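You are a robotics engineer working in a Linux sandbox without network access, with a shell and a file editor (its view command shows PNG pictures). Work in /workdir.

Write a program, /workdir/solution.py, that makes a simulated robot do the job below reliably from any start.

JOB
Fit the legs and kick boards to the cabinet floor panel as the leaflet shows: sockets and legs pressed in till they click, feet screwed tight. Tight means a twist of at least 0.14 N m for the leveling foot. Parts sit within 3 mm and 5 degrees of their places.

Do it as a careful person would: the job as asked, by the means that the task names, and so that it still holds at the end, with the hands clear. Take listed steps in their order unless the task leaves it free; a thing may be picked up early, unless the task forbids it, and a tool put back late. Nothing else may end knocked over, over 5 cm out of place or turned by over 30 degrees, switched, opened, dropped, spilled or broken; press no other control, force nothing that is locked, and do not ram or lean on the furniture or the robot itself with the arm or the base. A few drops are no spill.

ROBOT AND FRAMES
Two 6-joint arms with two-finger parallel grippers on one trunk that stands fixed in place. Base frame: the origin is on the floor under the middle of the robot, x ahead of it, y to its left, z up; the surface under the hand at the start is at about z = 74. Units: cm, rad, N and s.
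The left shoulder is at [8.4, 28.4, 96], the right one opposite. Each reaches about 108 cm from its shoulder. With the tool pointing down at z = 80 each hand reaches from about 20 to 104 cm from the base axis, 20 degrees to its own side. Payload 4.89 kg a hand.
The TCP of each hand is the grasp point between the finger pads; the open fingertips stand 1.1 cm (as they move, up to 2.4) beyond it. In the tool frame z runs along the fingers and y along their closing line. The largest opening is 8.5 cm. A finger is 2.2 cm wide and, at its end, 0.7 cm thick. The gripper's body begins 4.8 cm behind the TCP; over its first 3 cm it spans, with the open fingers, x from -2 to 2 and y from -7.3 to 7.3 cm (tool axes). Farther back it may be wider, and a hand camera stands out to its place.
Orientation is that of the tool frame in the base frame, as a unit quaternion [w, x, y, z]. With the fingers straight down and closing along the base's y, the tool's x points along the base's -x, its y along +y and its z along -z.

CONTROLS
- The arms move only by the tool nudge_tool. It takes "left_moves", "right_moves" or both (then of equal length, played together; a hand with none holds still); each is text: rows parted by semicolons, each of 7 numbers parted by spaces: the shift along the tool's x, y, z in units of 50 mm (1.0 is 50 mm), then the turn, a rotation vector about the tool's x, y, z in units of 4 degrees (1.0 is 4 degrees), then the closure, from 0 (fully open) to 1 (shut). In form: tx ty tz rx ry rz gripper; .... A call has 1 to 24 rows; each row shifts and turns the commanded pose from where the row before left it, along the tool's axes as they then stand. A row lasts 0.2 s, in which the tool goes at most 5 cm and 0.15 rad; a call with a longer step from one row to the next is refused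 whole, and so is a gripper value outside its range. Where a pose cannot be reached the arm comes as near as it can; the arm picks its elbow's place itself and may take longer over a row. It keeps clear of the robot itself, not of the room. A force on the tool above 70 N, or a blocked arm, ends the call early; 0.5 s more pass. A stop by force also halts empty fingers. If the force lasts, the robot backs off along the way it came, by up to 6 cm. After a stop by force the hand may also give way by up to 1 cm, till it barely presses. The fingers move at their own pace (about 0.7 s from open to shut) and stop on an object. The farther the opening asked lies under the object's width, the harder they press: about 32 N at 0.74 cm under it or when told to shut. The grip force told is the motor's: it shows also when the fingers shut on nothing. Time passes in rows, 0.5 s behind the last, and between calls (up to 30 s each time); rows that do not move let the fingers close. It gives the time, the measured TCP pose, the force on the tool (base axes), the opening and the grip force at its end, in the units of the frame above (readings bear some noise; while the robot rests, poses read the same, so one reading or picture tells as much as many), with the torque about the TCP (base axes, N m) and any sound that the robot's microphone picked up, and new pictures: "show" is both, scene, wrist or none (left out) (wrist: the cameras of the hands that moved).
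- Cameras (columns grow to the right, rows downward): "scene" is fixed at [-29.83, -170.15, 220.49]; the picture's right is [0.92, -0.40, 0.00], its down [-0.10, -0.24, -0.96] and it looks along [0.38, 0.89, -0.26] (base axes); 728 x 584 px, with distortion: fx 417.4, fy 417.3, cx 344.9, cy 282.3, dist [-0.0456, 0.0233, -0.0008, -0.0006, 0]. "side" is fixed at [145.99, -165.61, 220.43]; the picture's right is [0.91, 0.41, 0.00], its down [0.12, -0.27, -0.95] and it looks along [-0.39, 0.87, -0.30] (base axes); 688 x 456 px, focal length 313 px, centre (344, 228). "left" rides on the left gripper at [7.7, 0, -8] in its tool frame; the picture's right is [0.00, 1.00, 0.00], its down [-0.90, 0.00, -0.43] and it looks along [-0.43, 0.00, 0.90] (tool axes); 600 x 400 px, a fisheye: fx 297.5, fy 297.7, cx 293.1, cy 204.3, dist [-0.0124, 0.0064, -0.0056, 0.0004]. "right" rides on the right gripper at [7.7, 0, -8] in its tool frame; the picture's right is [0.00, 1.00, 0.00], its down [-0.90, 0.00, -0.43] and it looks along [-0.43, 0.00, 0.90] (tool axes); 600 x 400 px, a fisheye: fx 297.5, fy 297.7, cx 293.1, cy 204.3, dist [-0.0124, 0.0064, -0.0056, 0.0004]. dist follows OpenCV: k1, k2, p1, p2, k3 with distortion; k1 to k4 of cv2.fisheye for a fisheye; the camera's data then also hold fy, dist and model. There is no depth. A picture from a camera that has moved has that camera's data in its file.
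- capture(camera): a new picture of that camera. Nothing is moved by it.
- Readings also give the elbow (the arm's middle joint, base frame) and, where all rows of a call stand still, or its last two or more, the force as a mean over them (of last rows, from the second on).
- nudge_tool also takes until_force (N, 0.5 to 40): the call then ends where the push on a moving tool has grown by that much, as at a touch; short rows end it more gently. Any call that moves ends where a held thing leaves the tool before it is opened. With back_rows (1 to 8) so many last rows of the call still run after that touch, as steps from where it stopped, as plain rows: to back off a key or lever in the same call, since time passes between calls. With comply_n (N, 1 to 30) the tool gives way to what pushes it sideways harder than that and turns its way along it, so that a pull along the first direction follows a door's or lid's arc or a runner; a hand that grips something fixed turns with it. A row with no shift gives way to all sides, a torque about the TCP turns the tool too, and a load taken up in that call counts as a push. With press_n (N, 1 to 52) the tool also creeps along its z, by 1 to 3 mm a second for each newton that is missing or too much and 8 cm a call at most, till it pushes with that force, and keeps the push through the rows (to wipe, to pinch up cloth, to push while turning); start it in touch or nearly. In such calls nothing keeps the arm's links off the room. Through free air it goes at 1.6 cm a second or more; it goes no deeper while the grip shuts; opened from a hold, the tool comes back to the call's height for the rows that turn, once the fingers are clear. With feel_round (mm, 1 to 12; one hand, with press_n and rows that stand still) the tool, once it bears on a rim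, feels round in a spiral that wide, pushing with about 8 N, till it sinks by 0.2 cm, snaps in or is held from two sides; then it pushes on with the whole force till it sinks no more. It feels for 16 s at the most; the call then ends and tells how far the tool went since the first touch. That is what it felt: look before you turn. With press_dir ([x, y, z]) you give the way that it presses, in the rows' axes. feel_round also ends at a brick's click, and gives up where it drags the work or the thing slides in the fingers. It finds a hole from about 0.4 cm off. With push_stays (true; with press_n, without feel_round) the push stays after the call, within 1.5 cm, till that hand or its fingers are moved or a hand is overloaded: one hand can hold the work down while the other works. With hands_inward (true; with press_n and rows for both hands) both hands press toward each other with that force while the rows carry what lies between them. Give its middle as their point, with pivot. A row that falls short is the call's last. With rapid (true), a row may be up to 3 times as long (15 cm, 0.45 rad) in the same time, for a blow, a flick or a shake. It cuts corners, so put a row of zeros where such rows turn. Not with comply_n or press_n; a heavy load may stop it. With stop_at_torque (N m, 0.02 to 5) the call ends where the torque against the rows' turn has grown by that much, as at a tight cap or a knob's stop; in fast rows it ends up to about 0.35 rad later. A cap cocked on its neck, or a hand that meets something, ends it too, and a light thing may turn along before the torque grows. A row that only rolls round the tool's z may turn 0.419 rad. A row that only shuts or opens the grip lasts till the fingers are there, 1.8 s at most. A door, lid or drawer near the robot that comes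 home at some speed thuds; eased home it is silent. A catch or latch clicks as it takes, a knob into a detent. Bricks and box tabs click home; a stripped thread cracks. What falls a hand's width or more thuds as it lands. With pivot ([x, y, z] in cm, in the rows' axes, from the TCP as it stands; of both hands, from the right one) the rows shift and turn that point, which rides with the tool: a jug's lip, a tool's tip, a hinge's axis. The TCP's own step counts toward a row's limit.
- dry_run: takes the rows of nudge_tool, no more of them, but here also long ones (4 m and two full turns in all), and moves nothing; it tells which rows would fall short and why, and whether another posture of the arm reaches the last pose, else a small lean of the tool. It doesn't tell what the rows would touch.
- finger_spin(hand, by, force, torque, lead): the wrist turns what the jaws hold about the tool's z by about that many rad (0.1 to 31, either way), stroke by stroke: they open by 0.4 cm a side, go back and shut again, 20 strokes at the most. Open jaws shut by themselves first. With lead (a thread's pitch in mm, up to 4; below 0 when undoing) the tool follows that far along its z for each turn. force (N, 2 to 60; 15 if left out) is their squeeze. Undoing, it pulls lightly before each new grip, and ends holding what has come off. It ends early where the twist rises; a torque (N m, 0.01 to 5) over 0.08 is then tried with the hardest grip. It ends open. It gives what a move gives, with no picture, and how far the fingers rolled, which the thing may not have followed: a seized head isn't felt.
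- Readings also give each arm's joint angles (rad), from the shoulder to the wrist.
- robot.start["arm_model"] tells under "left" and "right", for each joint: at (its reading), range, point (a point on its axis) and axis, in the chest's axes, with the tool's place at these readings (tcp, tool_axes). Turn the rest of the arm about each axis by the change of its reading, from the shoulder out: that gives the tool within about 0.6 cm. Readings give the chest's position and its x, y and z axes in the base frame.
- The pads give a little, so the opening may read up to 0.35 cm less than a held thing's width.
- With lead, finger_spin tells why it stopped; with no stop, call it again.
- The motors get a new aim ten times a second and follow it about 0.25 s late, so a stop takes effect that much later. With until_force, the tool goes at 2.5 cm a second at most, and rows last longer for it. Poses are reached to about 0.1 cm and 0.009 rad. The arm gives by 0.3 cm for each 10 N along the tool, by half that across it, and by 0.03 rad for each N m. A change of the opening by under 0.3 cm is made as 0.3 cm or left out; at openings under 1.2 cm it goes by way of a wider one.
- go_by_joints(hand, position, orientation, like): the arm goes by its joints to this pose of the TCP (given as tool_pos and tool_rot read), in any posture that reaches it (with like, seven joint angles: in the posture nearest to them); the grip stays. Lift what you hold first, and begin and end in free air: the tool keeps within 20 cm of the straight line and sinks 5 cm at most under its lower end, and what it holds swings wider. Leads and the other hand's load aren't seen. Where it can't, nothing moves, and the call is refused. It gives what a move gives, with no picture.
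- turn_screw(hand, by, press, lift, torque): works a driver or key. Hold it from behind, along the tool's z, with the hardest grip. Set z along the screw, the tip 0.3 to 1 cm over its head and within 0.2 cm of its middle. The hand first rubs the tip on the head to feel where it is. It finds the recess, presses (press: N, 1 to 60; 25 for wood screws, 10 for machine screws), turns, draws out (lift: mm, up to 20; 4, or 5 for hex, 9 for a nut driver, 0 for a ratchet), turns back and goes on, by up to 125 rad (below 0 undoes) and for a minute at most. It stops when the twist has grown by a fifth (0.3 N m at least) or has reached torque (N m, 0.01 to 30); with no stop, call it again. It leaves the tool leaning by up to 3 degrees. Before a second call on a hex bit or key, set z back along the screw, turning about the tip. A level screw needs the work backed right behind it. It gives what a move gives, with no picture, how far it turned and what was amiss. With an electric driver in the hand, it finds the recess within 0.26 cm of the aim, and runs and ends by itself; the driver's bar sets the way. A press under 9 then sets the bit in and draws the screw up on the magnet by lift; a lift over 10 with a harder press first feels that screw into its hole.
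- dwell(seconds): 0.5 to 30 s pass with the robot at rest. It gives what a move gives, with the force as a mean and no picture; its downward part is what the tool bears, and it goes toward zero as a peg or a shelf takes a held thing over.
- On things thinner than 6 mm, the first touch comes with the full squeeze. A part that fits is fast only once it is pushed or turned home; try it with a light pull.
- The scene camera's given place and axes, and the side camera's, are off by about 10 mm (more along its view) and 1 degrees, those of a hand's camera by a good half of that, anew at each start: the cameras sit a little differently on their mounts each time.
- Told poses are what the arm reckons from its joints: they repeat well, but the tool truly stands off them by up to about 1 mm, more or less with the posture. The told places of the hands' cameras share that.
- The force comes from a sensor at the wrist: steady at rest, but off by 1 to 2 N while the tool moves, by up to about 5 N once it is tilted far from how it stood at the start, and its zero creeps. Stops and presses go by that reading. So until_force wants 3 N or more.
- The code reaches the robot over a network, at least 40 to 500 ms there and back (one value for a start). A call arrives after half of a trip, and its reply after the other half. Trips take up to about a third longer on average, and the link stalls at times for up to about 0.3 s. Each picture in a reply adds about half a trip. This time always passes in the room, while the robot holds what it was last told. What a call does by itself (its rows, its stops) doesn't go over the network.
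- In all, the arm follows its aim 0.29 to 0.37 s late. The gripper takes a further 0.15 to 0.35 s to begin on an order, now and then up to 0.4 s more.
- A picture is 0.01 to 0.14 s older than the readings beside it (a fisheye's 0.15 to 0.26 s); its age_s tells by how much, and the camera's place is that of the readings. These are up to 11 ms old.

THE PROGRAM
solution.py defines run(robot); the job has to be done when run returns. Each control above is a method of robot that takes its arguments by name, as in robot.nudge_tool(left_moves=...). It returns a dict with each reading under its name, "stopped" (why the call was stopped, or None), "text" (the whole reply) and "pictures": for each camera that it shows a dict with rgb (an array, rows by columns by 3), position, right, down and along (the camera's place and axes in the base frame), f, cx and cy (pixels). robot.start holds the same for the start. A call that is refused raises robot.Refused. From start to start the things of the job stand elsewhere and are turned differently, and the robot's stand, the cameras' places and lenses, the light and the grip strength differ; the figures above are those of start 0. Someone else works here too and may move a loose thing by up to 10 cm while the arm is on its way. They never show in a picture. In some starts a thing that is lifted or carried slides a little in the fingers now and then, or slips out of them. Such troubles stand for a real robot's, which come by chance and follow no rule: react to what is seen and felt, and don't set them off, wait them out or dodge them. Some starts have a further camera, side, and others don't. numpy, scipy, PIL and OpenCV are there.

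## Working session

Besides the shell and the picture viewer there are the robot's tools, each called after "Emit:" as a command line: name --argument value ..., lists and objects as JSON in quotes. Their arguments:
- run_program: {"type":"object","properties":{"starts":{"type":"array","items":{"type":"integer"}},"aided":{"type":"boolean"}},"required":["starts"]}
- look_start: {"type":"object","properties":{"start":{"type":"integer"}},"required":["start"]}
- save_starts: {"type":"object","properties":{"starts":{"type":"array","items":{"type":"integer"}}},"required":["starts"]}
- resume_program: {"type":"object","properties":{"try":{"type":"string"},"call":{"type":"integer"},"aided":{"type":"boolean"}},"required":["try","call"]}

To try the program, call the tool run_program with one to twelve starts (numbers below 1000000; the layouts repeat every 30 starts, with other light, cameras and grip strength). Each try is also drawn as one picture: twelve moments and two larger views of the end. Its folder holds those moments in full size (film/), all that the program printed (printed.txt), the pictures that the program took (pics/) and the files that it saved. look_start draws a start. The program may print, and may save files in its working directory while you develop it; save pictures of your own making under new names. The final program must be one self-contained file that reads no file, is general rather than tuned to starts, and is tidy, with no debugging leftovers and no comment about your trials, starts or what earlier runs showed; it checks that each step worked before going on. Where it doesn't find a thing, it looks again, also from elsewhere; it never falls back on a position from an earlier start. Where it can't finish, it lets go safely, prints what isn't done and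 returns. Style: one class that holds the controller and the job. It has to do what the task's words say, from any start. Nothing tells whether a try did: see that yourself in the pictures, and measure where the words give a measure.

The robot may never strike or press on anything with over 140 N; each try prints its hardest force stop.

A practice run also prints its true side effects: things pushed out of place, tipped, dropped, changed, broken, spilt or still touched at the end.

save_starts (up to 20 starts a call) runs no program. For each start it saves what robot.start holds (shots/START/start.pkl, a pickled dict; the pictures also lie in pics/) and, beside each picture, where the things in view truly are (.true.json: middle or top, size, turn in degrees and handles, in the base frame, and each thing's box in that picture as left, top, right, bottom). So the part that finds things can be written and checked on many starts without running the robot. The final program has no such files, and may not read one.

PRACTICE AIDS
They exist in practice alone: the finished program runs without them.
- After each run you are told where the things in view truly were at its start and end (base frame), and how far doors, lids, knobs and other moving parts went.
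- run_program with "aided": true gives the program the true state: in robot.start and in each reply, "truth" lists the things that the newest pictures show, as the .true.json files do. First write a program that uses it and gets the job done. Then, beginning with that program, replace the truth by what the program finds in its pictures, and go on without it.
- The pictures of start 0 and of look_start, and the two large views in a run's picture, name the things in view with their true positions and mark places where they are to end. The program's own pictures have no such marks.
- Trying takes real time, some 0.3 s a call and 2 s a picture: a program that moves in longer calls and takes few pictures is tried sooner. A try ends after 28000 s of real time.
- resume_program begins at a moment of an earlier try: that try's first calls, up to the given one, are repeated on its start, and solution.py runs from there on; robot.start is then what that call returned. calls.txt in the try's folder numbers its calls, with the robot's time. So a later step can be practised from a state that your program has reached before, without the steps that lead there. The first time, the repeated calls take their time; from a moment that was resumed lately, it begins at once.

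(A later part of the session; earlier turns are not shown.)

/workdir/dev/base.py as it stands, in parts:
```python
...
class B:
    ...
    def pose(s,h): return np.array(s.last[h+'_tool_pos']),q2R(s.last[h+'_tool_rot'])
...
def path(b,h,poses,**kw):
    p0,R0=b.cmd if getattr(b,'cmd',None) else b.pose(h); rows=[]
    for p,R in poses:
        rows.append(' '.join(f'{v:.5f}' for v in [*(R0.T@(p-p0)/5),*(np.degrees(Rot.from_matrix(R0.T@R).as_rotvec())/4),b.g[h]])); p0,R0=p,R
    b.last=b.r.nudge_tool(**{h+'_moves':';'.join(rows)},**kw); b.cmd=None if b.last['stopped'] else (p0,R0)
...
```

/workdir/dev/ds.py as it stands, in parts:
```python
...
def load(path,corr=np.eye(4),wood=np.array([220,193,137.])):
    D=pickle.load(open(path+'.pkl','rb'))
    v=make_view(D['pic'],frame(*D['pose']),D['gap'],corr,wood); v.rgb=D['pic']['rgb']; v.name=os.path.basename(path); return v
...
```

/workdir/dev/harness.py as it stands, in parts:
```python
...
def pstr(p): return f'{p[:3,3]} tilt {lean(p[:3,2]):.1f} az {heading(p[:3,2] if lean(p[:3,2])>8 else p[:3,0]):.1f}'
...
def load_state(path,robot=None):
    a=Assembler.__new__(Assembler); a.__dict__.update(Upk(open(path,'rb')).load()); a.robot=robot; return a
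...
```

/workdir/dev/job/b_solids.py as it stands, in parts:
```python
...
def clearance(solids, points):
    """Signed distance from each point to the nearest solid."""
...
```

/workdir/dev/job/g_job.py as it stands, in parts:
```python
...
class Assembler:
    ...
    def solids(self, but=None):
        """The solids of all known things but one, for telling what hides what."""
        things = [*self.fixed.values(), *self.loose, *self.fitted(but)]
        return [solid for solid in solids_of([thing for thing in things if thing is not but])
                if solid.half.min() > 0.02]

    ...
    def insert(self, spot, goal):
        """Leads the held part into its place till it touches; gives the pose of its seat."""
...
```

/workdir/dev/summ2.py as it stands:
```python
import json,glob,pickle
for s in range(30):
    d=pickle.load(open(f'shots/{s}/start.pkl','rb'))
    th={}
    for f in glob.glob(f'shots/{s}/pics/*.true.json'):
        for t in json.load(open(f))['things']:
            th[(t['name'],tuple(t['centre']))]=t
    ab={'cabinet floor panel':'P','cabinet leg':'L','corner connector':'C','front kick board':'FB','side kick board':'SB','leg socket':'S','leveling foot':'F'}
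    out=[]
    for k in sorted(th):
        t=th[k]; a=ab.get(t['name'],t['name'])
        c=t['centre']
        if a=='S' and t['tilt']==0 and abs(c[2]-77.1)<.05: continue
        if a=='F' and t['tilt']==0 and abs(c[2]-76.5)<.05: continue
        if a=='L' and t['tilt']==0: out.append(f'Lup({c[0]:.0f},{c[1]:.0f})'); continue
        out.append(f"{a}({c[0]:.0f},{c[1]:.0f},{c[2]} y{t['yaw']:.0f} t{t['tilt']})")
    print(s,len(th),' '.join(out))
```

```bash
cd /workdir && for s in 33 42 56 58; do echo "#### $s"; grep -E 'TROUBLE|plan |inspect|take|=====|part |pop|STOP|LOST|missing' runs/016_start$s/log.txt | cut -c1-220 | tail -22; ls runs/016_start$s | tr '\n' ' '; done; cat dev/mo.py
```

```text
#### 33
[ 244  647.5    89] take [ 82.41 -50.81  79.36] tilt 0.9 az -0.1 moved [0.09 0.87] score [0.77] gap 1.19 39.1 F [ 0.3  0.4 -0.7] | truth d [0.11 0.01 0.1 ] yaw 0.0 tilt 1
[ 258  677.4    90] ===== connector [-12.3 -13.3]
[ 258  677.4    92] TROUBLE no connector can be gripped where it lies
[ 258  677.4    92] ===== connector [-12.3 -13.3]
[ 274  715.7   135] missing {}
[ 274  715.7   137] TROUBLE no connector can be gripped where it lies
[ 274  715.7   137] ===== connector [-12.3 -13.3]
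[ 290  782.8   180] missing {}
[ 290  782.8   182] TROUBLE no connector can be gripped where it lies
[ 290  782.8   182] ===== connector [-12.3 -13.3]
[ 306  849.2   221] missing {}
[ 306  849.2   223] plan right connector [102.6  -28.18  76.06] tilt 91.4 az -177.8 cost 10.2 final False open 5.1 lean 21->20 cam [-6.1   0.6   7.81] tcp [-1.22  0.6  -2.16] goal [ 73.23 -30.89  77.34] (1.6s)
[ 311  890.3   228] inspect connector [102.55 -29.32  76.17] tilt 90.0 az 2.3 0.77 moved [  1.15 179.84] | truth d [-0.07 -0.02  0.07] yaw -88.0 tilt 90
[ 311  890.3   230] TROUBLE no connector can be gripped where it lies
[ 313  901.3   230] ===== connector [-12.3 -13.3]
[ 330  942.0   274] missing {}
[ 330  942.0   276] TROUBLE no connector can be gripped where it lies
[ 330  942.0   276] ===== connector [-12.3 -13.3]
[ 346 1009.1   319] missing {}
[ 346 1009.1   321] plan right connector [102.62 -29.34  76.04] tilt 89.1 az 2.4 cost 10.3 final False open 5.1 lean 21->20 cam [-6.1   0.6  -7.81] tcp [-1.22  0.6   2.16] goal [ 73.21 -30.89  77.36] (2.1s)
[ 352 1055.5   326] inspect connector [102.57 -29.31  76.14] tilt 90.0 az 2.2 0.73 moved [0.12 2.22] | truth d [-0.05 -0.01  0.04] yaw -88.0 tilt 90
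[ 352 1055.5   328] TROUBLE no connector can be gripped where it lies
calls.pkl calls.txt film film.png log.txt ov pics printed.txt solution.py st_0063_socket.pkl st_0082_socket.pkl st_0100_socket.pkl st_0117_socket.pkl st_0135_leg.pkl st_0154_leg.pkl st_0172_leg.pkl st_0198_leg.pkl st_0220_frontboard.pkl st_0239_sideboard.pkl st_0258_connector.pkl st_0274_connector.pkl st_0290_connector.pkl st_0313_connector.pkl st_0330_connector.pkl #### 42
[ 189  545.1   166] inspect leg [ 76.82 -29.54  76.8 ] tilt 89.9 az -48.9 0.7 moved [  0.09 179.92] | truth d [0.02 0.06 0.  ] yaw 41.0 tilt 90
[ 189  545.1   166] plan right leg [ 76.82 -29.54  76.8 ] tilt 89.9 az -48.9 cost 5.2 final True open 5.2 lean 30->60 cam [-11.81   0.     0.33] tcp [-1.03  0.    3.  ] goal [70.42  0.83 80.51] (0.4s)
[ 195  563.6   166] take [ 76.92 -29.64  76.82] tilt 88.7 az -48.6 moved [0.15 1.25] score [0.78] gap 3.12 25.9 F [ 0.3 -0.2  1.2] | truth d [ 0.02 -0.04  0.02] yaw 42.0 tilt 90
[ 199  573.1   167] TROUBLE the leg lies badly in the fingers
[ 210  600.2   171]   row STOP err [1.82 0.08] r p [78.84 -7.67 79.99] F [-0.7  0.1  1.5] T [-0.05 -0.08 -0.03] gap 2.95 in row 3 (right hand): force; 's line, as far along as the too
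[ 212  604.5   171] ===== leg [-8.5  9.5]
[ 229  644.4   242] missing {}
[ 229  644.4   242] plan right leg [ 78.65 -11.48  77.37] tilt 89.9 az 89.4 cost 5.1 final True open 5.2 lean 30->60 cam [-11.81   0.     0.33] tcp [-1.03  0.    3.  ] goal [70.42  0.83 80.52] (0.2s)
[ 235  692.6   244] inspect leg [ 78.58 -11.5   77.42] tilt 89.9 az 89.0 0.76 moved [0.09 0.33] | truth d [-0.02  0.    0.02] yaw -1.0 tilt 90
[ 235  692.6   245] plan right leg [ 78.58 -11.5   77.42] tilt 89.9 az 89.0 cost 5.0 final True open 5.2 lean 30->60 cam [-11.81  -0.     0.33] tcp [-1.03 -0.    3.  ] goal [70.42  0.83 80.52] (0.3s)
[ 240  706.6   245] take [ 78.6  -11.35  77.45] tilt 89.5 az 89.0 moved [0.15 0.37] score [0.83] gap 3.12 25.8 F [0.9 0.1 1.4] | truth d [-0.    0.25  0.05] yaw -1.0 tilt 90
[ 287  797.5   246] ===== leg [-8.5 -9.5]
[ 287  797.5   253] TROUBLE no leg can be gripped where it lies
[ 289  808.1   253] ===== leg [-8.5 -9.5]
[ 305  842.5   323] missing {}
[ 305  842.5   330] TROUBLE no leg can be gripped where it lies
[ 305  842.5   330] ===== leg [-8.5 -9.5]
[ 321  908.8   398] missing {}
[ 321  908.8   405] TROUBLE no leg can be gripped where it lies
[ 321  908.8   405] ===== leg [-8.5 -9.5]
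[ 337  973.6   470] missing {}
[ 337  973.6   475] TROUBLE no leg can be gripped where it lies
calls.pkl calls.txt film film.png log.txt ov pics printed.txt solution.py st_0036_socket.pkl st_0056_socket.pkl st_0075_socket.pkl st_0092_socket.pkl st_0108_leg.pkl st_0126_leg.pkl st_0153_leg.pkl st_0168_leg.pkl st_0212_leg.pkl st_0287_leg.pkl st_0289_leg.pkl st_0305_leg.pkl st_0321_leg.pkl #### 56
[ 195  600.0   197] inspect leg [ 64.14 -25.56  75.59] tilt 90.0 az 0.7 0.63 moved [0.03 0.27] | truth d [ 0.04  0.04 -0.01] yaw 91.0 tilt 90
[ 195  600.0   204] plan right leg [ 64.14 -25.56  75.59] tilt 90.0 az 0.7 cost 9.1 final False open 5.2 lean 15->0 cam [-9.26  2.48 -7.2 ] tcp [-1.54  0.41  0.5 ] goal [ 74.42 -30.97  76.78] (6.8s)
[ 200  620.2   204] take [ 64.08 -25.59  75.64] tilt 91.4 az 0.5 moved [0.08 1.41] score [0.67] gap 3.16 35.4 F [0.5 0.1 0.9] | truth d [-0.02  0.11  0.04] yaw 91.0 tilt 90
[ 205  630.6   205]   row STOP err [0.51 0.18] r p [ 75.06 -30.9   78.6 ] F [0.6 0.5 1.5] T [-0.05  0.06  0.02] gap 3.16 in row 11 (right hand): force; 's line, as far along as the to
[ 207  635.2   205] plan right leg [ 74.42 -30.97  76.78] tilt 90.0 az 1.9 cost 5.4 final True open 5.2 lean 30->60 cam [-11.41   3.06  -1.57] tcp [-1.    0.27  1.1 ] goal [71.91  0.57 80.56] (0.3s)
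[ 213  650.9   207] inspect leg [ 74.54 -31.48  76.8 ] tilt 90.0 az 2.2 0.74 moved [ 0.52 15.09] | truth d [0.04 0.02 0.  ] yaw 92.0 tilt 90
[ 213  650.9   207] plan right leg [ 74.54 -31.48  76.8 ] tilt 90.0 az 2.2 cost 5.3 final True open 5.2 lean 30->60 cam [-11.81   0.    -1.57] tcp [-1.03  0.    1.1 ] goal [71.91  0.57 80.56] (0.2s)
[ 218  664.6   207] take [ 74.48 -31.46  76.82] tilt 89.3 az 2.1 moved [0.07 0.66] score [0.84] gap 3.2 34.8 F [-0.3  0.1 -0.4] | truth d [-0.02  0.04  0.02] yaw 92.0 tilt 90
[ 260  752.0   209] ===== leg [-8.5 -9.5]
[ 260  752.0   214] TROUBLE no leg can be gripped where it lies
[ 262  761.1   214] ===== leg [-8.5 -9.5]
[ 278  797.9   279] missing {}
[ 278  797.9   283] TROUBLE no leg can be gripped where it lies
[ 278  797.9   283] ===== leg [-8.5 -9.5]
[ 294  864.8   352] missing {}
[ 294  864.8   357] TROUBLE no leg can be gripped where it lies
[ 294  864.8   357] ===== leg [-8.5 -9.5]
[ 310  931.1   426] missing {}
[ 310  931.1   431] TROUBLE no leg can be gripped where it lies
[ 310  931.1   431] ===== leg [-8.5 -9.5]
[ 326  997.7   496] missing {}
[ 326  997.7   500] TROUBLE no leg can be gripped where it lies
calls.pkl calls.txt film film.png log.txt ov pics printed.txt solution.py st_0036_socket.pkl st_0054_socket.pkl st_0071_socket.pkl st_0086_socket.pkl st_0103_leg.pkl st_0118_leg.pkl st_0160_leg.pkl st_0174_leg.pkl st_0260_leg.pkl st_0262_leg.pkl st_0278_leg.pkl st_0294_leg.pkl st_0310_leg.pkl #### 58
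[ 188  524.0   120]   row STOP err [0.38 0.4 ] r p [ 68.64 -20.7   78.48] F [-0.2  0.2  1. ] T [-0.03 -0.03  0.01] gap 3.11 in row 13 (right hand): force; 's line, as far along as the to
[ 190  528.4   120] plan right leg [ 68.15 -20.71  76.76] tilt 90.0 az -7.1 cost 4.6 final True open 5.2 lean 40->50 cam [-11.58   3.1    2.41] tcp [-0.88  0.24  3.17] goal [68.06 10.8  80.63] (0.2s)
[ 196  544.1   122] inspect leg [ 68.17 -20.57  76.8 ] tilt 89.9 az -6.8 0.68 moved [ 0.16 15.  ] | truth d [ 0.07 -0.17 -0.  ] yaw 83.0 tilt 90
[ 196  544.1   122] plan right leg [ 68.17 -20.57  76.8 ] tilt 89.9 az -6.8 cost 4.7 final True open 5.2 lean 40->50 cam [-11.99  -0.     2.41] tcp [-0.91 -0.    3.17] goal [68.06 10.8  80.63] (0.2s)
[ 201  558.0   123] take [ 68.13 -20.58  76.8 ] tilt 89.8 az -7.2 moved [0.04 0.36] score [0.7] gap 3.15 33.9 F [ 1.  -2.6  2. ] | truth d [0.03 0.02 0.  ] yaw 81.0 tilt 90
[ 216  594.8   123] ===== leg [ 8.5 -9.5]
[ 216  594.8   127] TROUBLE no leg can be gripped where it lies
[ 218  602.8   127] ===== leg [ 8.5 -9.5]
[ 234  638.1   202] missing {}
[ 234  638.1   207] TROUBLE no leg can be gripped where it lies
[ 234  638.1   207] ===== leg [ 8.5 -9.5]
[ 250  703.0   277] missing {}
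[ 250  703.0   281] TROUBLE no leg can be gripped where it lies
[ 250  703.0   281] ===== leg [ 8.5 -9.5]
[ 266  768.0   354] missing {}
[ 266  768.0   359] TROUBLE no leg can be gripped where it lies
[ 266  768.0   359] ===== leg [ 8.5 -9.5]
[ 282  832.2   432] missing {}
[ 282  832.2   437] TROUBLE no leg can be gripped where it lies
[ 282  832.2   437] ===== leg [ 8.5 -9.5]
[ 298  896.9   505] missing {}
[ 298  896.9   509] TROUBLE no leg can be gripped where it lies
calls.pkl calls.txt film film.png log.txt ov pics printed.txt solution.py st_0036_socket.pkl st_0051_socket.pkl st_0066_socket.pkl st_0082_socket.pkl st_0099_leg.pkl st_0147_leg.pkl st_0172_leg.pkl st_0216_leg.pkl st_0218_leg.pkl st_0234_leg.pkl st_0250_leg.pkl st_0266_leg.pkl st_0282_leg.pkl import cv2,numpy as np,sys
# usage: mo.py dir cols scale gamma names... (name or name:x0,y0,x1,y1 in the rotated picture)
d,cols,sc,g=sys.argv[1],int(sys.argv[2]),float(sys.argv[3]),float(sys.argv[4])
L=[]
for n in sys.argv[5:]:
    n,*c=n.split(':')
    a=cv2.imread(f'{d}/{n}.png')
    if a.shape[:2]==(400,600): a=cv2.rotate(a,cv2.ROTATE_180)
    if c: x0,y0,x1,y1=map(int,c[0].split(',')); a=a[y0:y1,x0:x1]
    a=cv2.resize((255*(a/255.)**g).astype('uint8'),None,fx=sc,fy=sc,interpolation=cv2.INTER_CUBIC)
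    cv2.putText(a,n.split('/')[-1],(4,16),0,.55,(0,255,255),1); L.append(a)
H=max(a.shape[0] for a in L); W=max(a.shape[1] for a in L)
L=[np.pad(a,((0,H-a.shape[0]),(0,W-a.shape[1]),(0,0))) for a in L]
while len(L)%cols: L.append(L[0]*0)
cv2.imwrite('/workdir/view/a.png',np.vstack([np.hstack(L[i:i+cols]) for i in range(0,len(L),cols)]))
```

```bash
cd /workdir && python3 dev/summ2.py | cut -c1-330
```

```text
0 16 P(81,-10,74.9 y-92 t0) L(63,-34,76.8 y-147 t90) L(70,-30,76.8 y-167 t90) Lup(77,-32) Lup(83,-32) C(90,-32,79.3 y87 t0) FB(76,-41,79.3 y-2 t0) SB(76,-50,79.3 y-2 t0)
1 16 P(79,-9,74.9 y-90 t0) L(61,-24,75.6 y-122 t90) Lup(71,-30) Lup(78,-30) Lup(84,-30) C(90,-33,79.3 y156 t0) FB(77,-39,79.3 y0 t0) S(61,12,76.0 y-124 t32) F(59,32,76.4 y-95 t93) SB(77,-48,79.3 y0 t0)
2 16 P(79,-9,74.9 y-94 t0) L(61,-24,75.6 y-100 t89) L(66,-29,76.8 y-47 t90) L(72,-30,76.8 y-73 t90) L(86,-32,76.8 y-165 t90) C(98,-30,75.5 y93 t90) FB(75,-39,79.3 y-4 t0) S(61,23,76.0 y-46 t31) SB(75,-48,79.3 y-4 t0)
3 16 P(83,-8,74.9 y-93 t0) L(64,-33,76.1 y-118 t77) L(71,-29,76.8 y22 t90) Lup(76,-30) Lup(89,-30) C(103,-29,75.5 y-88 t90) FB(82,-39,79.3 y0 t0) S(66,16,76.1 y173 t35) SB(82,-48,79.3 y0 t0)
4 16 P(79,-9,74.9 y-90 t0) L(61,-24,75.6 y-110 t90) L(63,-33,76.8 y-153 t90) L(74,-29,76.8 y78 t90) Lup(84,-30) C(90,-30,79.3 y-90 t0) FB(77,-39,79.3 y0 t0) S(59,22,75.9 y4 t30) SB(77,-48,79.3 y0 t0)
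5 16 P(83,2,74.9 y-89 t0) L(60,-21,76.8 y-103 t90) L(69,-21,76.8 y-75 t90) Lup(75,-22) L(81,-20,76.8 y-117 t90) C(90,-21,79.3 y-44 t0) FB(75,-31,79.3 y6 t0) F(60,40,75.9 y145 t0) SB(77,-40,79.3 y6 t0)
6 16 P(78,-4,74.9 y-90 t0) L(59,-28,76.1 y-141 t75) L(65,-22,76.8 y-78 t90) Lup(78,-25) L(82,-26,76.8 y-16 t90) C(96,-30,75.5 y162 t90) FB(77,-34,79.3 y0 t0) S(61,27,76.0 y124 t33) SB(77,-43,79.3 y0 t0)
7 16 P(80,-8,74.9 y-89 t0) L(59,-26,75.6 y180 t90) L(68,-34,76.8 y-121 t90) L(72,-29,76.8 y-130 t90) L(78,-34,76.8 y-17 t90) C(90,-33,79.3 y-95 t0) FB(76,-41,79.3 y-5 t0) SB(85,-55,79.3 y162 t0)
8 16 P(80,-13,74.9 y-87 t0) L(59,-26,75.6 y-83 t90) L(69,-35,76.8 y-128 t90) Lup(78,-35) L(86,-37,76.8 y120 t90) C(99,-36,75.5 y95 t90) FB(77,-44,79.3 y0 t0) SB(85,-56,78.1 y-1 t0)
9 16 P(79,-4,74.9 y-90 t0) Lup(65,-25) L(67,-41,76.8 y-175 t90) Lup(71,-25) Lup(77,-25) C(98,-26,75.3 y-88 t90) FB(76,-34,79.3 y-1 t0) SB(85,-54,76.3 y-161 t45)
10 16 P(81,-8,74.9 y-92 t0) Lup(65,-32) L(71,-34,76.8 y-90 t90) L(76,-31,76.8 y78 t90) L(88,-33,76.8 y-126 t90) C(100,-41,75.3 y-87 t90) FB(77,-42,79.3 y-4 t0) SB(76,-51,79.3 y-4 t0)
11 16 P(78,-7,74.9 y-173 t0) L(64,-33,76.8 y-59 t89) L(75,-34,76.8 y40 t90) L(76,-28,76.5 y135 t76) L(81,-34,76.8 y170 t90) C(92,-33,79.3 y34 t0) FB(78,-41,79.3 y5 t0) SB(79,-50,79.3 y5 t0)
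12 16 P(79,-9,74.9 y-90 t0) L(62,-28,76.8 y141 t90) L(70,-27,76.8 y106 t87) Lup(78,-30) L(86,-28,76.8 y-108 t90) C(97,-31,76.3 y-106 t77) FB(77,-39,79.3 y0 t0) SB(77,-48,79.3 y0 t0)
13 16 P(84,-9,74.9 y-91 t0) Lup(66,-32) Lup(72,-32) Lup(78,-32) L(83,-32,76.8 y-26 t90) C(92,-33,79.3 y100 t0) FB(78,-41,79.3 y3 t0) S(59,16,75.9 y92 t30) SB(82,-60,77.2 y-1 t90)
14 16 P(81,-8,74.9 y-90 t0) Lup(66,-31) Lup(72,-31) L(77,-29,76.8 y63 t90) L(84,-32,76.8 y-130 t90) C(93,-29,79.3 y-139 t0) FB(78,-40,79.3 y0 t0) S(61,14,76.1 y100 t35) SB(74,-52,78.1 y0 t0)
15 16 P(89,-14,74.9 y-90 t0) L(76,-38,76.8 y74 t90) Lup(81,-37) L(86,-36,76.8 y108 t90) Lup(94,-38) C(99,-36,79.3 y165 t0) FB(86,-46,79.3 y-6 t0) SB(85,-55,79.3 y-6 t0)
16 16 P(79,-9,74.9 y-90 t0) L(61,-31,76.8 y174 t90) Lup(70,-31) L(75,-28,76.8 y164 t90) Lup(82,-30) C(88,-30,79.3 y-86 t0) FB(76,-40,79.3 y4 t0) SB(77,-49,79.3 y4 t0)
17 16 P(77,-9,74.9 y-90 t0) L(58,-22,75.6 y118 t89) L(61,-29,76.8 y-140 t90) Lup(70,-30) L(83,-28,76.8 y28 t90) C(90,-28,79.3 y92 t0) FB(76,-40,79.3 y0 t0) S(61,22,76.1 y-102 t34) SB(86,-52,78.1 y-1 t0)
18 16 P(84,-9,74.9 y-90 t0) L(69,-32,76.8 y7 t90) Lup(76,-30) L(84,-31,76.8 y-156 t90) L(91,-28,76.8 y64 t90) C(101,-32,78.2 y-68 t49) FB(81,-40,79.3 y-3 t0) S(65,19,76.0 y89 t13) F(67,28,75.7 y30 t54) SB(81,-48,79.3 y-3 t0)
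19 16 P(79,-9,74.9 y-90 t0) L(64,-30,76.8 y-135 t89) L(72,-32,76.8 y-38 t90) Lup(77,-31) Lup(83,-31) C(97,-33,75.5 y91 t90) FB(77,-40,79.3 y2 t0) S(61,22,76.0 y-10 t33) SB(77,-49,79.3 y2 t0)
20 16 P(80,-8,74.9 y-90 t0) L(65,-28,76.8 y-164 t90) L(72,-29,76.8 y-66 t90) Lup(78,-31) L(83,-34,76.8 y-99 t90) C(91,-34,79.3 y-80 t0) FB(76,-40,79.3 y-5 t0) S(61,21,76.1 y-115 t34) SB(76,-49,79.3 y-5 t0)
21 16 P(79,-9,74.9 y-90 t0) L(64,-32,76.8 y-150 t90) L(71,-32,76.8 y71 t90) L(77,-30,76.8 y9 t90) Lup(82,-31) C(90,-27,79.3 y179 t0) FB(77,-41,79.3 y11 t0) SB(79,-50,79.3 y11 t0)
22 16 P(80,-9,74.9 y-90 t0) Lup(63,-30) Lup(70,-30) Lup(76,-30) Lup(82,-30) C(98,-32,75.5 y-80 t90) FB(76,-39,79.3 y2 t0) F(60,16,75.7 y97 t54) SB(76,-48,79.3 y2 t0)
23 16 P(83,-9,74.9 y-95 t0) Lup(66,-31) Lup(72,-31) Lup(78,-32) L(85,-33,76.8 y108 t90) C(91,-32,79.3 y-94 t0) FB(77,-41,79.3 y-4 t0) S(59,13,75.9 y72 t30) SB(77,-50,79.3 y-4 t0)
24 16 P(80,-9,74.9 y-90 t0) L(65,-39,76.8 y-117 t90) L(71,-33,76.8 y-92 t90) L(80,-25,75.6 y89 t90) L(84,-34,76.8 y-12 t90) C(89,-28,79.3 y55 t0) FB(78,-43,79.3 y13 t0) S(61,12,76.1 y30 t34) SB(80,-51,79.3 y13 t0)
25 16 P(84,-14,74.9 y-90 t0) Lup(70,-35) Lup(77,-35) L(87,-35,76.8 y21 t90) L(93,-35,76.8 y-101 t90) C(106,-43,75.3 y-101 t90) FB(82,-44,79.3 y2 t0) S(66,18,76.1 y-144 t34) SB(83,-52,79.3 y2 t0)
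26 16 P(80,-9,74.9 y-90 t0) L(64,-26,75.6 y90 t90) L(75,-32,76.8 y160 t90) L(78,-46,76.8 y-100 t90) Lup(81,-30) C(89,-28,79.3 y164 t0) FB(74,-40,79.3 y2 t0) SB(81,-60,75.7 y-171 t42)
27 16 P(84,-9,74.9 y-90 t0) L(66,-25,75.7 y89 t93) L(66,-32,76.7 y141 t74) L(77,-28,76.8 y114 t90) Lup(83,-30) C(94,-28,79.3 y144 t0) FB(82,-39,79.3 y0 t0) S(64,29,75.9 y-169 t30) S(66,11,76.1 y86 t34) SB(90,-52,78.1 y1 t0)
28 16 P(77,2,74.9 y-180 t0) L(62,-20,76.8 y27 t89) L(73,-13,75.6 y87 t90) L(85,-24,76.8 y85 t90) L(85,-15,75.6 y63 t90) C(100,-28,75.3 y-87 t90) FB(76,-30,79.3 y-7 t0) SB(75,-39,79.3 y-7 t0)
29 16 P(78,-9,74.9 y-92 t0) L(63,-32,76.8 y-85 t90) Lup(73,-30) L(80,-33,76.8 y-113 t90) L(87,-33,76.8 y17 t90) C(92,-31,79.3 y-93 t0) FB(78,-40,79.3 y-3 t0) SB(78,-49,79.3 y-3 t0)
```

```bash
cd /workdir && ls runs/016_start33/ov | tail -4; ls runs/016_start42/pics | tail -12 | tr '\n' ' '; ls runs/016_start56/pics | tail -12| tr '\n' ' '; ls runs/016_start58/pics | tail -12| tr '\n' ' '
cat > dev/top.py <<'E'
import sys; sys.path.insert(0,'/workdir/dev')
from harness import *
def topview(a,box=(52,112,-66,16),k=8,extra=()):
    xs=np.arange(box[1],box[0],-1/k); ys=np.arange(box[3],box[2],-1/k)
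    P=np.stack(np.meshgrid(xs,ys,indexing='ij'),-1)
    H=np.full(P.shape[:2],74.)
    for s in a.solids():
        ext=np.abs(s.pose[:3,:3])@s.half; c=s.pose[:3,3]
        m=(np.abs(P-c[:2])<ext[:2]).all(-1)
        if not m.any(): continue
        zs=np.arange(c[2]-ext[2],min(c[2]+ext[2],90)+.01,.1)
        for z in zs:
            ins=clearance([s],np.c_[P[m],np.full(m.sum(),z)])<0.03
            h=H[m]; h[ins]=np.maximum(h[ins],z); H[m]=h
    im=cv2.applyColorMap(np.clip((H-74)/11*255,0,255).astype('uint8'),cv2.COLORMAP_TURBO)
    for p,r in extra: cv2.circle(im,(int((box[3]-p[1])*k),int((box[1]-p[0])*k)),int(r*k),(255,255,255),1)
    return im
if __name__=='__main__':
    L=[topview(load_state(f)) for f in sys.argv[1:]]
    while len(L)%2: L.append(L[0]*0)
    cv2.imwrite('/workdir/view/a.png',np.vstack([np.hstack(L[i:i+2]) for i in range(0,len(L),2)]))
E
python3 dev/top.py runs/016_start33/st_0330_connector.pkl runs/016_start42/st_0321_leg.pkl runs/016_start56/st_0310_leg.pkl runs/016_start58/st_0282_leg.pkl && echo ok
```

```text
0311_inspect.jpg
0320_aim.jpg
0336_aim.jpg
0352_inspect.jpg
372_right.json 372_right.png 374_right.json 374_right.png 376_right.json 376_right.png 378_right.json 378_right.png 380_right.json 380_right.png 382_right.json 382_right.png 360_right.json 360_right.png 362_right.json 362_right.png 364_right.json 364_right.png 366_right.json 366_right.png 368_right.json 368_right.png 370_right.json 370_right.png 329_right.json 329_right.png 331_right.json 331_right.png 333_right.json 333_right.png 335_right.json 335_right.png 337_right.json 337_right.png 339_right.json 339_right.png ok
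```

View /workdir/view/a.png

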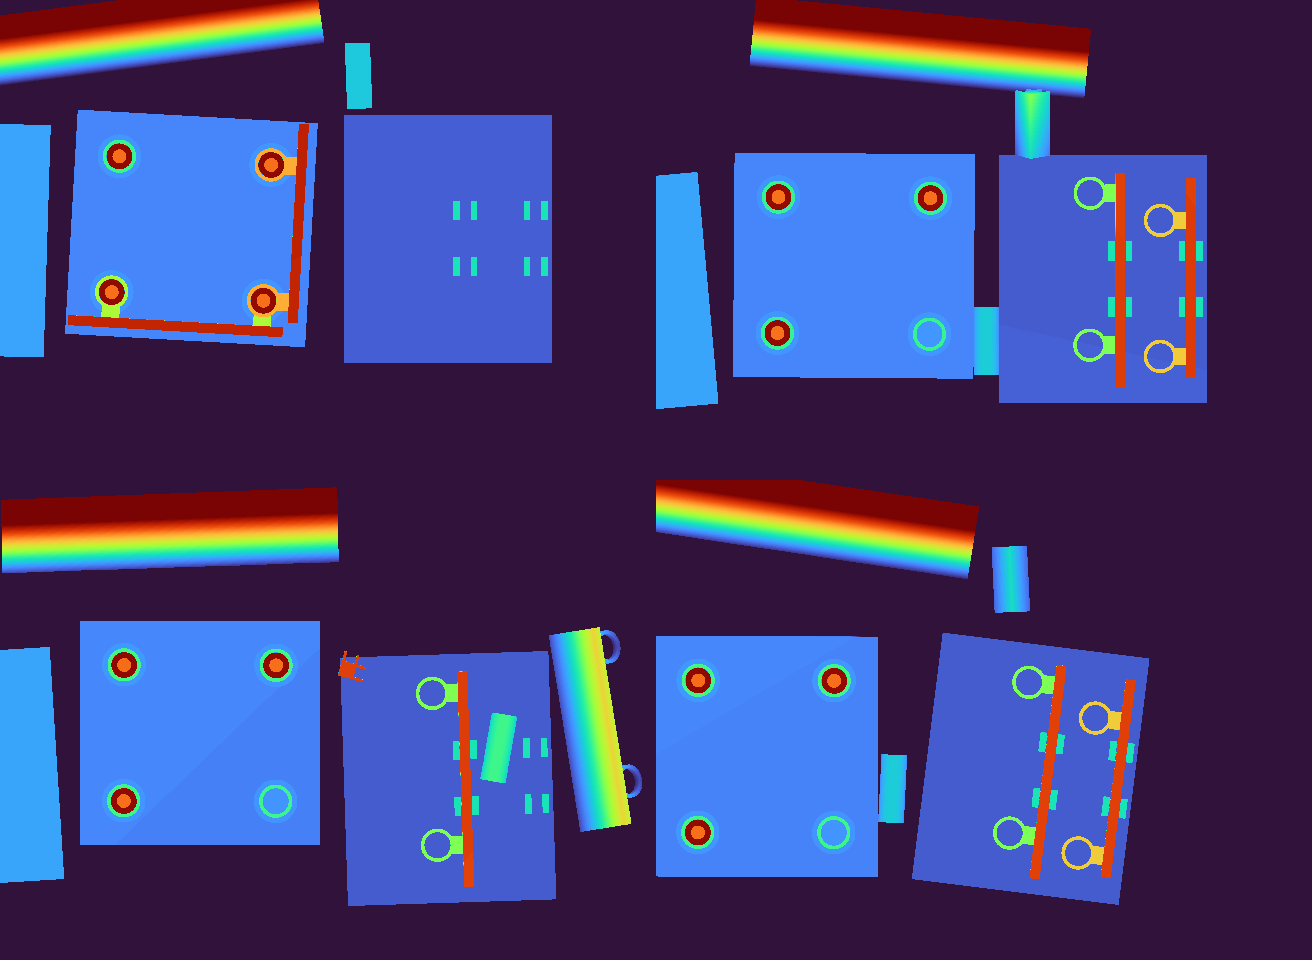

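View /workdir/runs/016_start33/ov/0352_inspect.jpg

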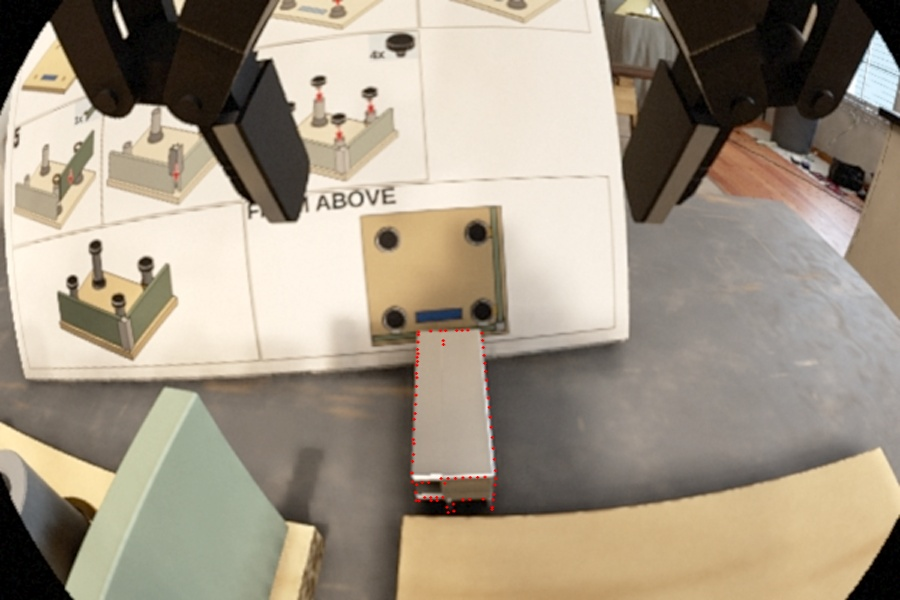

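```bash
cd /workdir && cat dev/job/e_search.py && cat > dev/t21.py <<'E'
import sys,json; sys.path.insert(0,'/workdir/dev')
from harness import *
for d in sorted(glob.glob('runs/01[456]_start*')):
    n=int(d.split('start')[1])%30
    T={}
    for f in glob.glob(f'shots/{n}/pics/*.true.json'):
        j=json.load(open(f)); j=j if isinstance(j,list) else j.get('things',j)
        for t in j: T[t['name']]=t
    lf=[t for k,t in T.items() if 'leaf' in k or 'sheet' in k or 'instr' in k]
    for f in sorted(glob.glob(d+'/st_*'))[:1]:
        a=load_state(f); l=a.fixed['leaflet']
        print(d[-7:],pstr(l.pose),round(l.score,2),[{k:v for k,v in t.items() if k in('centre','size','yaw','tilt','top')} for t in lf])
E
python3 dev/t21.py
```

```text
# --------------------------------------------------------------------------------- search

def view_weight(view, shape, centres, others):
    """How much a view counts for things at these places: less from afar, little if covered."""
    eye = view.camera[:3, 3]
    distance = np.linalg.norm(centres - eye, axis=-1)
    weight = np.clip(1.6 - distance / (35 + shape.size), 0, 1)
    if shape.size < 6:
        weight = weight * (distance < 50) * ~hidden(others, centres + Z * 0.5, eye, shrink=0.1)
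    return weight, distance


def colour_fit(shape, poses, views, weights, spots=None):
    """How well each pose's colours agree with the views, from 0 to 1."""
    fit = 1
    for ranges, points in shape.paints[:spots]:
        points, total, count = place(poses, points[:spots]), 0, 0.15
        for view, (weight, _) in zip(views, weights):
            index = pixel_index(view, project(view, points))
            tone = view.tone[index]
            excess = np.min([(((tone - np.clip(tone, *limits)) / np.float32([0.3, 0.04, 0.1])) ** 2).sum(-1)
                             for limits in np.float32(ranges)], 0)
            usable = view.usable.flat[index]
            total = total + weight * (usable * np.exp(-excess)).mean(-1)
            count = count + weight * usable.mean(-1)
        fit = fit * total / count
    return fit


def edge_fit(shape, poses, views, weights, count, slack):
    """The share of each pose's outline that lies within about slack (cm) of an edge."""
    total, seen = np.zeros(len(poses)), np.full(len(poses), 0.3)
    for view, (weight, distance) in zip(views, weights):
        for chunk in np.array_split(np.flatnonzero(weight), 1 + len(poses) * count // 60000):
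            some = poses[chunk]
            eyes = ((view.camera[:3, 3] - some[:, :3, 3])[:, None] @ some[:, :3, :3])[:, 0]
            samples = shape.sights[(np.rint(5 * unit(eyes)).astype(int) + 5) @ (121, 11, 1), :count]
            miss, usable = edge_distance(view, place(some, shape.points[samples]),
                                         shape.along[samples] @ some[:, :3, :3].swapaxes(1, 2))
            tolerance = np.maximum(1.5, slack * view.focal[0] / distance[chunk])[:, None]
            total[chunk] += weight[chunk] * (usable / (1 + (miss / tolerance) ** 2) ** 2).mean(1)
            seen[chunk] += weight[chunk] * usable.mean(1)
    return total / seen


def outline_fit(shape, pose, views, others=()):
    """The share of a pose's visible outline that lies on edges in the views."""
    total, seen = 0, 0.1
    for view in views:
        points, along, share = outline(view, shape, pose, others)
        if len(points) > 5:
            share *= view_weight(view, shape, pose[None, :3, 3], others)[0][0]
            total += share * (1 / (1 + (edge_distance(view, points, along)[0] / 2) ** 2) ** 2).mean()
            seen += share
    return total / seen


def agreement(shape, pose, views, others=()):
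    """How well a pose agrees with the views in outline and colour, from 0 to 1."""
    weights = [view_weight(view, shape, pose[None, :3, 3], others) for view in views]
    return outline_fit(shape, pose, views, others) * min(1, 0.3 + colour_fit(shape, pose[None], views, weights)[0])


def ground(fixtures, points):
    """The height of the table, or of the flat thing on it, under each point."""
    height = np.full(points.shape[:-1], TABLE)
    for thing in fixtures:
        slab = posed(thing.shape.solids[:1], thing.pose)[0]
        inside = (np.abs(local(slab, points)) < slab.half)[..., :2].all(-1)
        height[inside] = TABLE + 2 * slab.half[2]
    return height


def unspun(shape, pose):
    """A round thing's pose, turned about its own axis till its y axis is level."""
    if not shape.round:
        return pose
    return frame(pose[:3, 3]) @ turn(Z, heading(pose[:3, 2])) @ turn(Y, lean(pose[:3, 2]))


def settle(shape, pose, views, fixtures, others):
    """Fits a pose to the views; where it is nearly at rest on the ground, fits it so."""
    pose = unspun(shape, refine(shape, pose, views, [0.5, 0.5, 0.4, 6, 6, 8], others, (3, 2, 1.5, 1.5)))
    floor = ground(fixtures, pose[None, :3, 3])[0]
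    for rest in shape.rests:
        level = np.cross(pose[:3, :3] @ rest[2, :3], Z)
        rise = floor + rest[2, 3] - pose[2, 3]
        if pose[2, :3] @ rest[2, :3] > 0.95 and abs(rise) < 0.7:
            resting = refine(shape, varied(pose, np.r_[0, 0, rise, level]), views,
                             [0.5, 0.5, 0.04, 0.2, 0.2, 8], others, (2, 1.5, 1.2))
            if agreement(shape, resting, views, others) > 0.94 * agreement(shape, pose, views, others):
                return unspun(shape, resting)
    return pose


def best_spread(poses, scores, count, cell, each):
    """The best poses, with no more than so many in any cell of the table."""
    order = np.argsort(-scores)[:40 * count]
    taken, chosen = {}, []
    for index, key in zip(order, map(tuple, np.floor(poses[order, :2, 3] / cell))):
        taken[key] = taken.get(key, 0) + 1
        if taken[key] <= each and scores[index] > 0:
            chosen.append(index)
    return poses[chosen[:count]]


def search(shape, views, area, fixtures=(), others=(), wanted=1):
    """Likely poses of a shape within an area (low and high corner), best first, with scores."""
    def rate(poses, count, slack):
        weights = [view_weight(view, shape, poses[:, :3, 3], others) for view in views]
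        sunk = -clearance(others, place(poses, shape.body[:24])).min(1)
        return (edge_fit(shape, poses, views, weights, count, slack) * np.clip(1.3 + slack - sunk, 0, 1)
                * np.minimum(1, 0.3 + colour_fit(shape, poses, views, weights)))

    step = np.clip(shape.size / 5, 0.7, 1.4)
    places = np.mgrid[area[0][0]:area[1][0]:step, area[0][1]:area[1][1]:step, 0:1].reshape(3, -1).T
    places[:, 2] = ground(fixtures, places)
    pool = []
    for rest in shape.rests:
        upright = shape.round and abs(rest[2, 2]) > 0.99
        turned = turn(Z, np.linspace(0, 360, 1 if upright else int(5 * shape.size / step), False)) @ rest
        centres = places + rest[2, 3] * Z
        weights = [view_weight(view, shape, centres, others) for view in views]
        likely = ((colour_fit(shape, frame(centres, rest[:3, :3]), views, weights, 1) > 0.3)
                  & (clearance(others, centres + 0.7 * Z) > 0.3))
        poses = moved(turned[None], places[likely, None]).reshape(-1, 4, 4)
        weights = [[np.repeat(value[likely], len(turned)) for value in pair] for pair in weights]
        scores = edge_fit(shape, poses, views, weights, 14, 0.9 * step)
        if shape.size > 6:
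            scores *= colour_fit(shape, poses, views, weights)
        poses = poses[np.argsort(-scores)[:2500]]
        pool.append(best_spread(poses, rate(poses, 48, 0.7 * step), 25 + 10 * wanted, 3, 5))
    poses, random = np.concatenate(pool), np.random.default_rng(0)
    free = 1 if fixtures else 0
    for scale in (0.5, 0.35, 0.25, 0.15, 0.1):
        changes = (random.normal(size=(len(poses), 20, 6)) * scale * step
                   * [1, 1, 0.7 * free, free / shape.size, free / shape.size, 1.3 / shape.size])
        changes[:, 0] = 0
        tried = varied(poses[:, None], changes)
        scores = rate(tried.reshape(-1, 4, 4), 48, 1.2 * scale * step).reshape(-1, 20)
        poses = best_spread(tried[np.arange(len(poses)), scores.argmax(1)], scores.max(1),
                            max(6 + 5 * wanted, int(0.6 * len(poses))), 3, 8)
    found = []
    for pose in best_spread(poses, rate(poses, 64, 0.1), 3 + 4 * wanted, 3, 3):
        pose = settle(shape, pose, views, fixtures, others)
        found.append(Record(shape=shape, pose=pose, score=agreement(shape, pose, views, others)))
    return sorted(found, key=lambda thing: -thing.score)


def solids_of(things):
    return [solid for thing in things for solid in posed(thing.shape.solids, thing.pose)]


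def distinct(found, counts, least):
    """The best finds that do not stand in each other, up to so many of each shape."""
    kept = []
    for thing in sorted(found, key=lambda thing: -thing.score):
        room = clearance(solids_of(kept), place(thing.pose, thing.shape.points[:200]))
        if (thing.score > least and (room < 0.05).mean() < 0.15
                and sum(other.shape is thing.shape for other in kept) < counts[thing.shape.name]):
            kept.append(thing)
    return kept


def bore_up(pose, views, others):
    """A leg's pose, turned end for end if the views show the dark bore at its other end."""
    rim = 1.25 * turn(Z, np.arange(0, 360, 45.0))[:, :3, 0]
    evidence = 0
    for view, end in product(views, (1, -1)):
        points = place(pose, np.r_[0.2 * rim, rim] + end * 4.25 * Z)
        eye, index = view.camera[:3, 3], pixel_index(view, project(view, points))
        facing = end * unit(eye - points[0]) @ pose[:3, 2]
        if facing > 0.3 and view.usable.flat[index].all() and hidden(others, points, eye, 0.1).sum() < 3:
            shade = np.median(view.tone[index[8:], 0]) - np.median(view.tone[index[:8], 0])
            sharpness = facing * 25 / np.linalg.norm(eye - points[0])
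            evidence += end * sharpness ** 2 * np.clip((shade - 0.3) / 0.3, -1, 1)
    return pose if evidence >= 0 else unspun(LEG, pose @ DOWN)
_start0 [108.27 -12.37  84.76] tilt 61.8 az 172.2 0.75 []
start22 [107.69  -9.09  84.74] tilt 60.2 az 170.9 0.75 []
start31 [108.25  -1.35  84.78] tilt 61.8 az -174.3 0.81 []
start39 [105.23   3.33  84.71] tilt 61.9 az 171.3 0.77 []
start41 [109.26 -17.42  84.72] tilt 61.8 az -173.5 0.75 []
start43 [106.22  -5.42  84.89] tilt 60.2 az 177.6 0.87 []
start33 [109.52  -2.84  84.74] tilt 62.0 az -172.6 0.5 []
start35 [107.51  11.8   84.9 ] tilt 60.3 az -174.5 0.83 []
start37 [107.69 -19.01  84.72] tilt 61.9 az -169.0 0.8 []
start42 [107.44 -17.1   84.74] tilt 61.8 az 174.5 0.76 []
start45 [115.56  -2.04  85.08] tilt 59.9 az 172.3 0.78 []
start48 [110.23 -19.51  84.67] tilt 61.9 az 172.2 0.7 []
start56 [107.18  -5.14  85.02] tilt 59.6 az -177.9 0.8 []
start58 [108.7   -3.05  84.9 ] tilt 60.2 az 171.6 0.8 []
```

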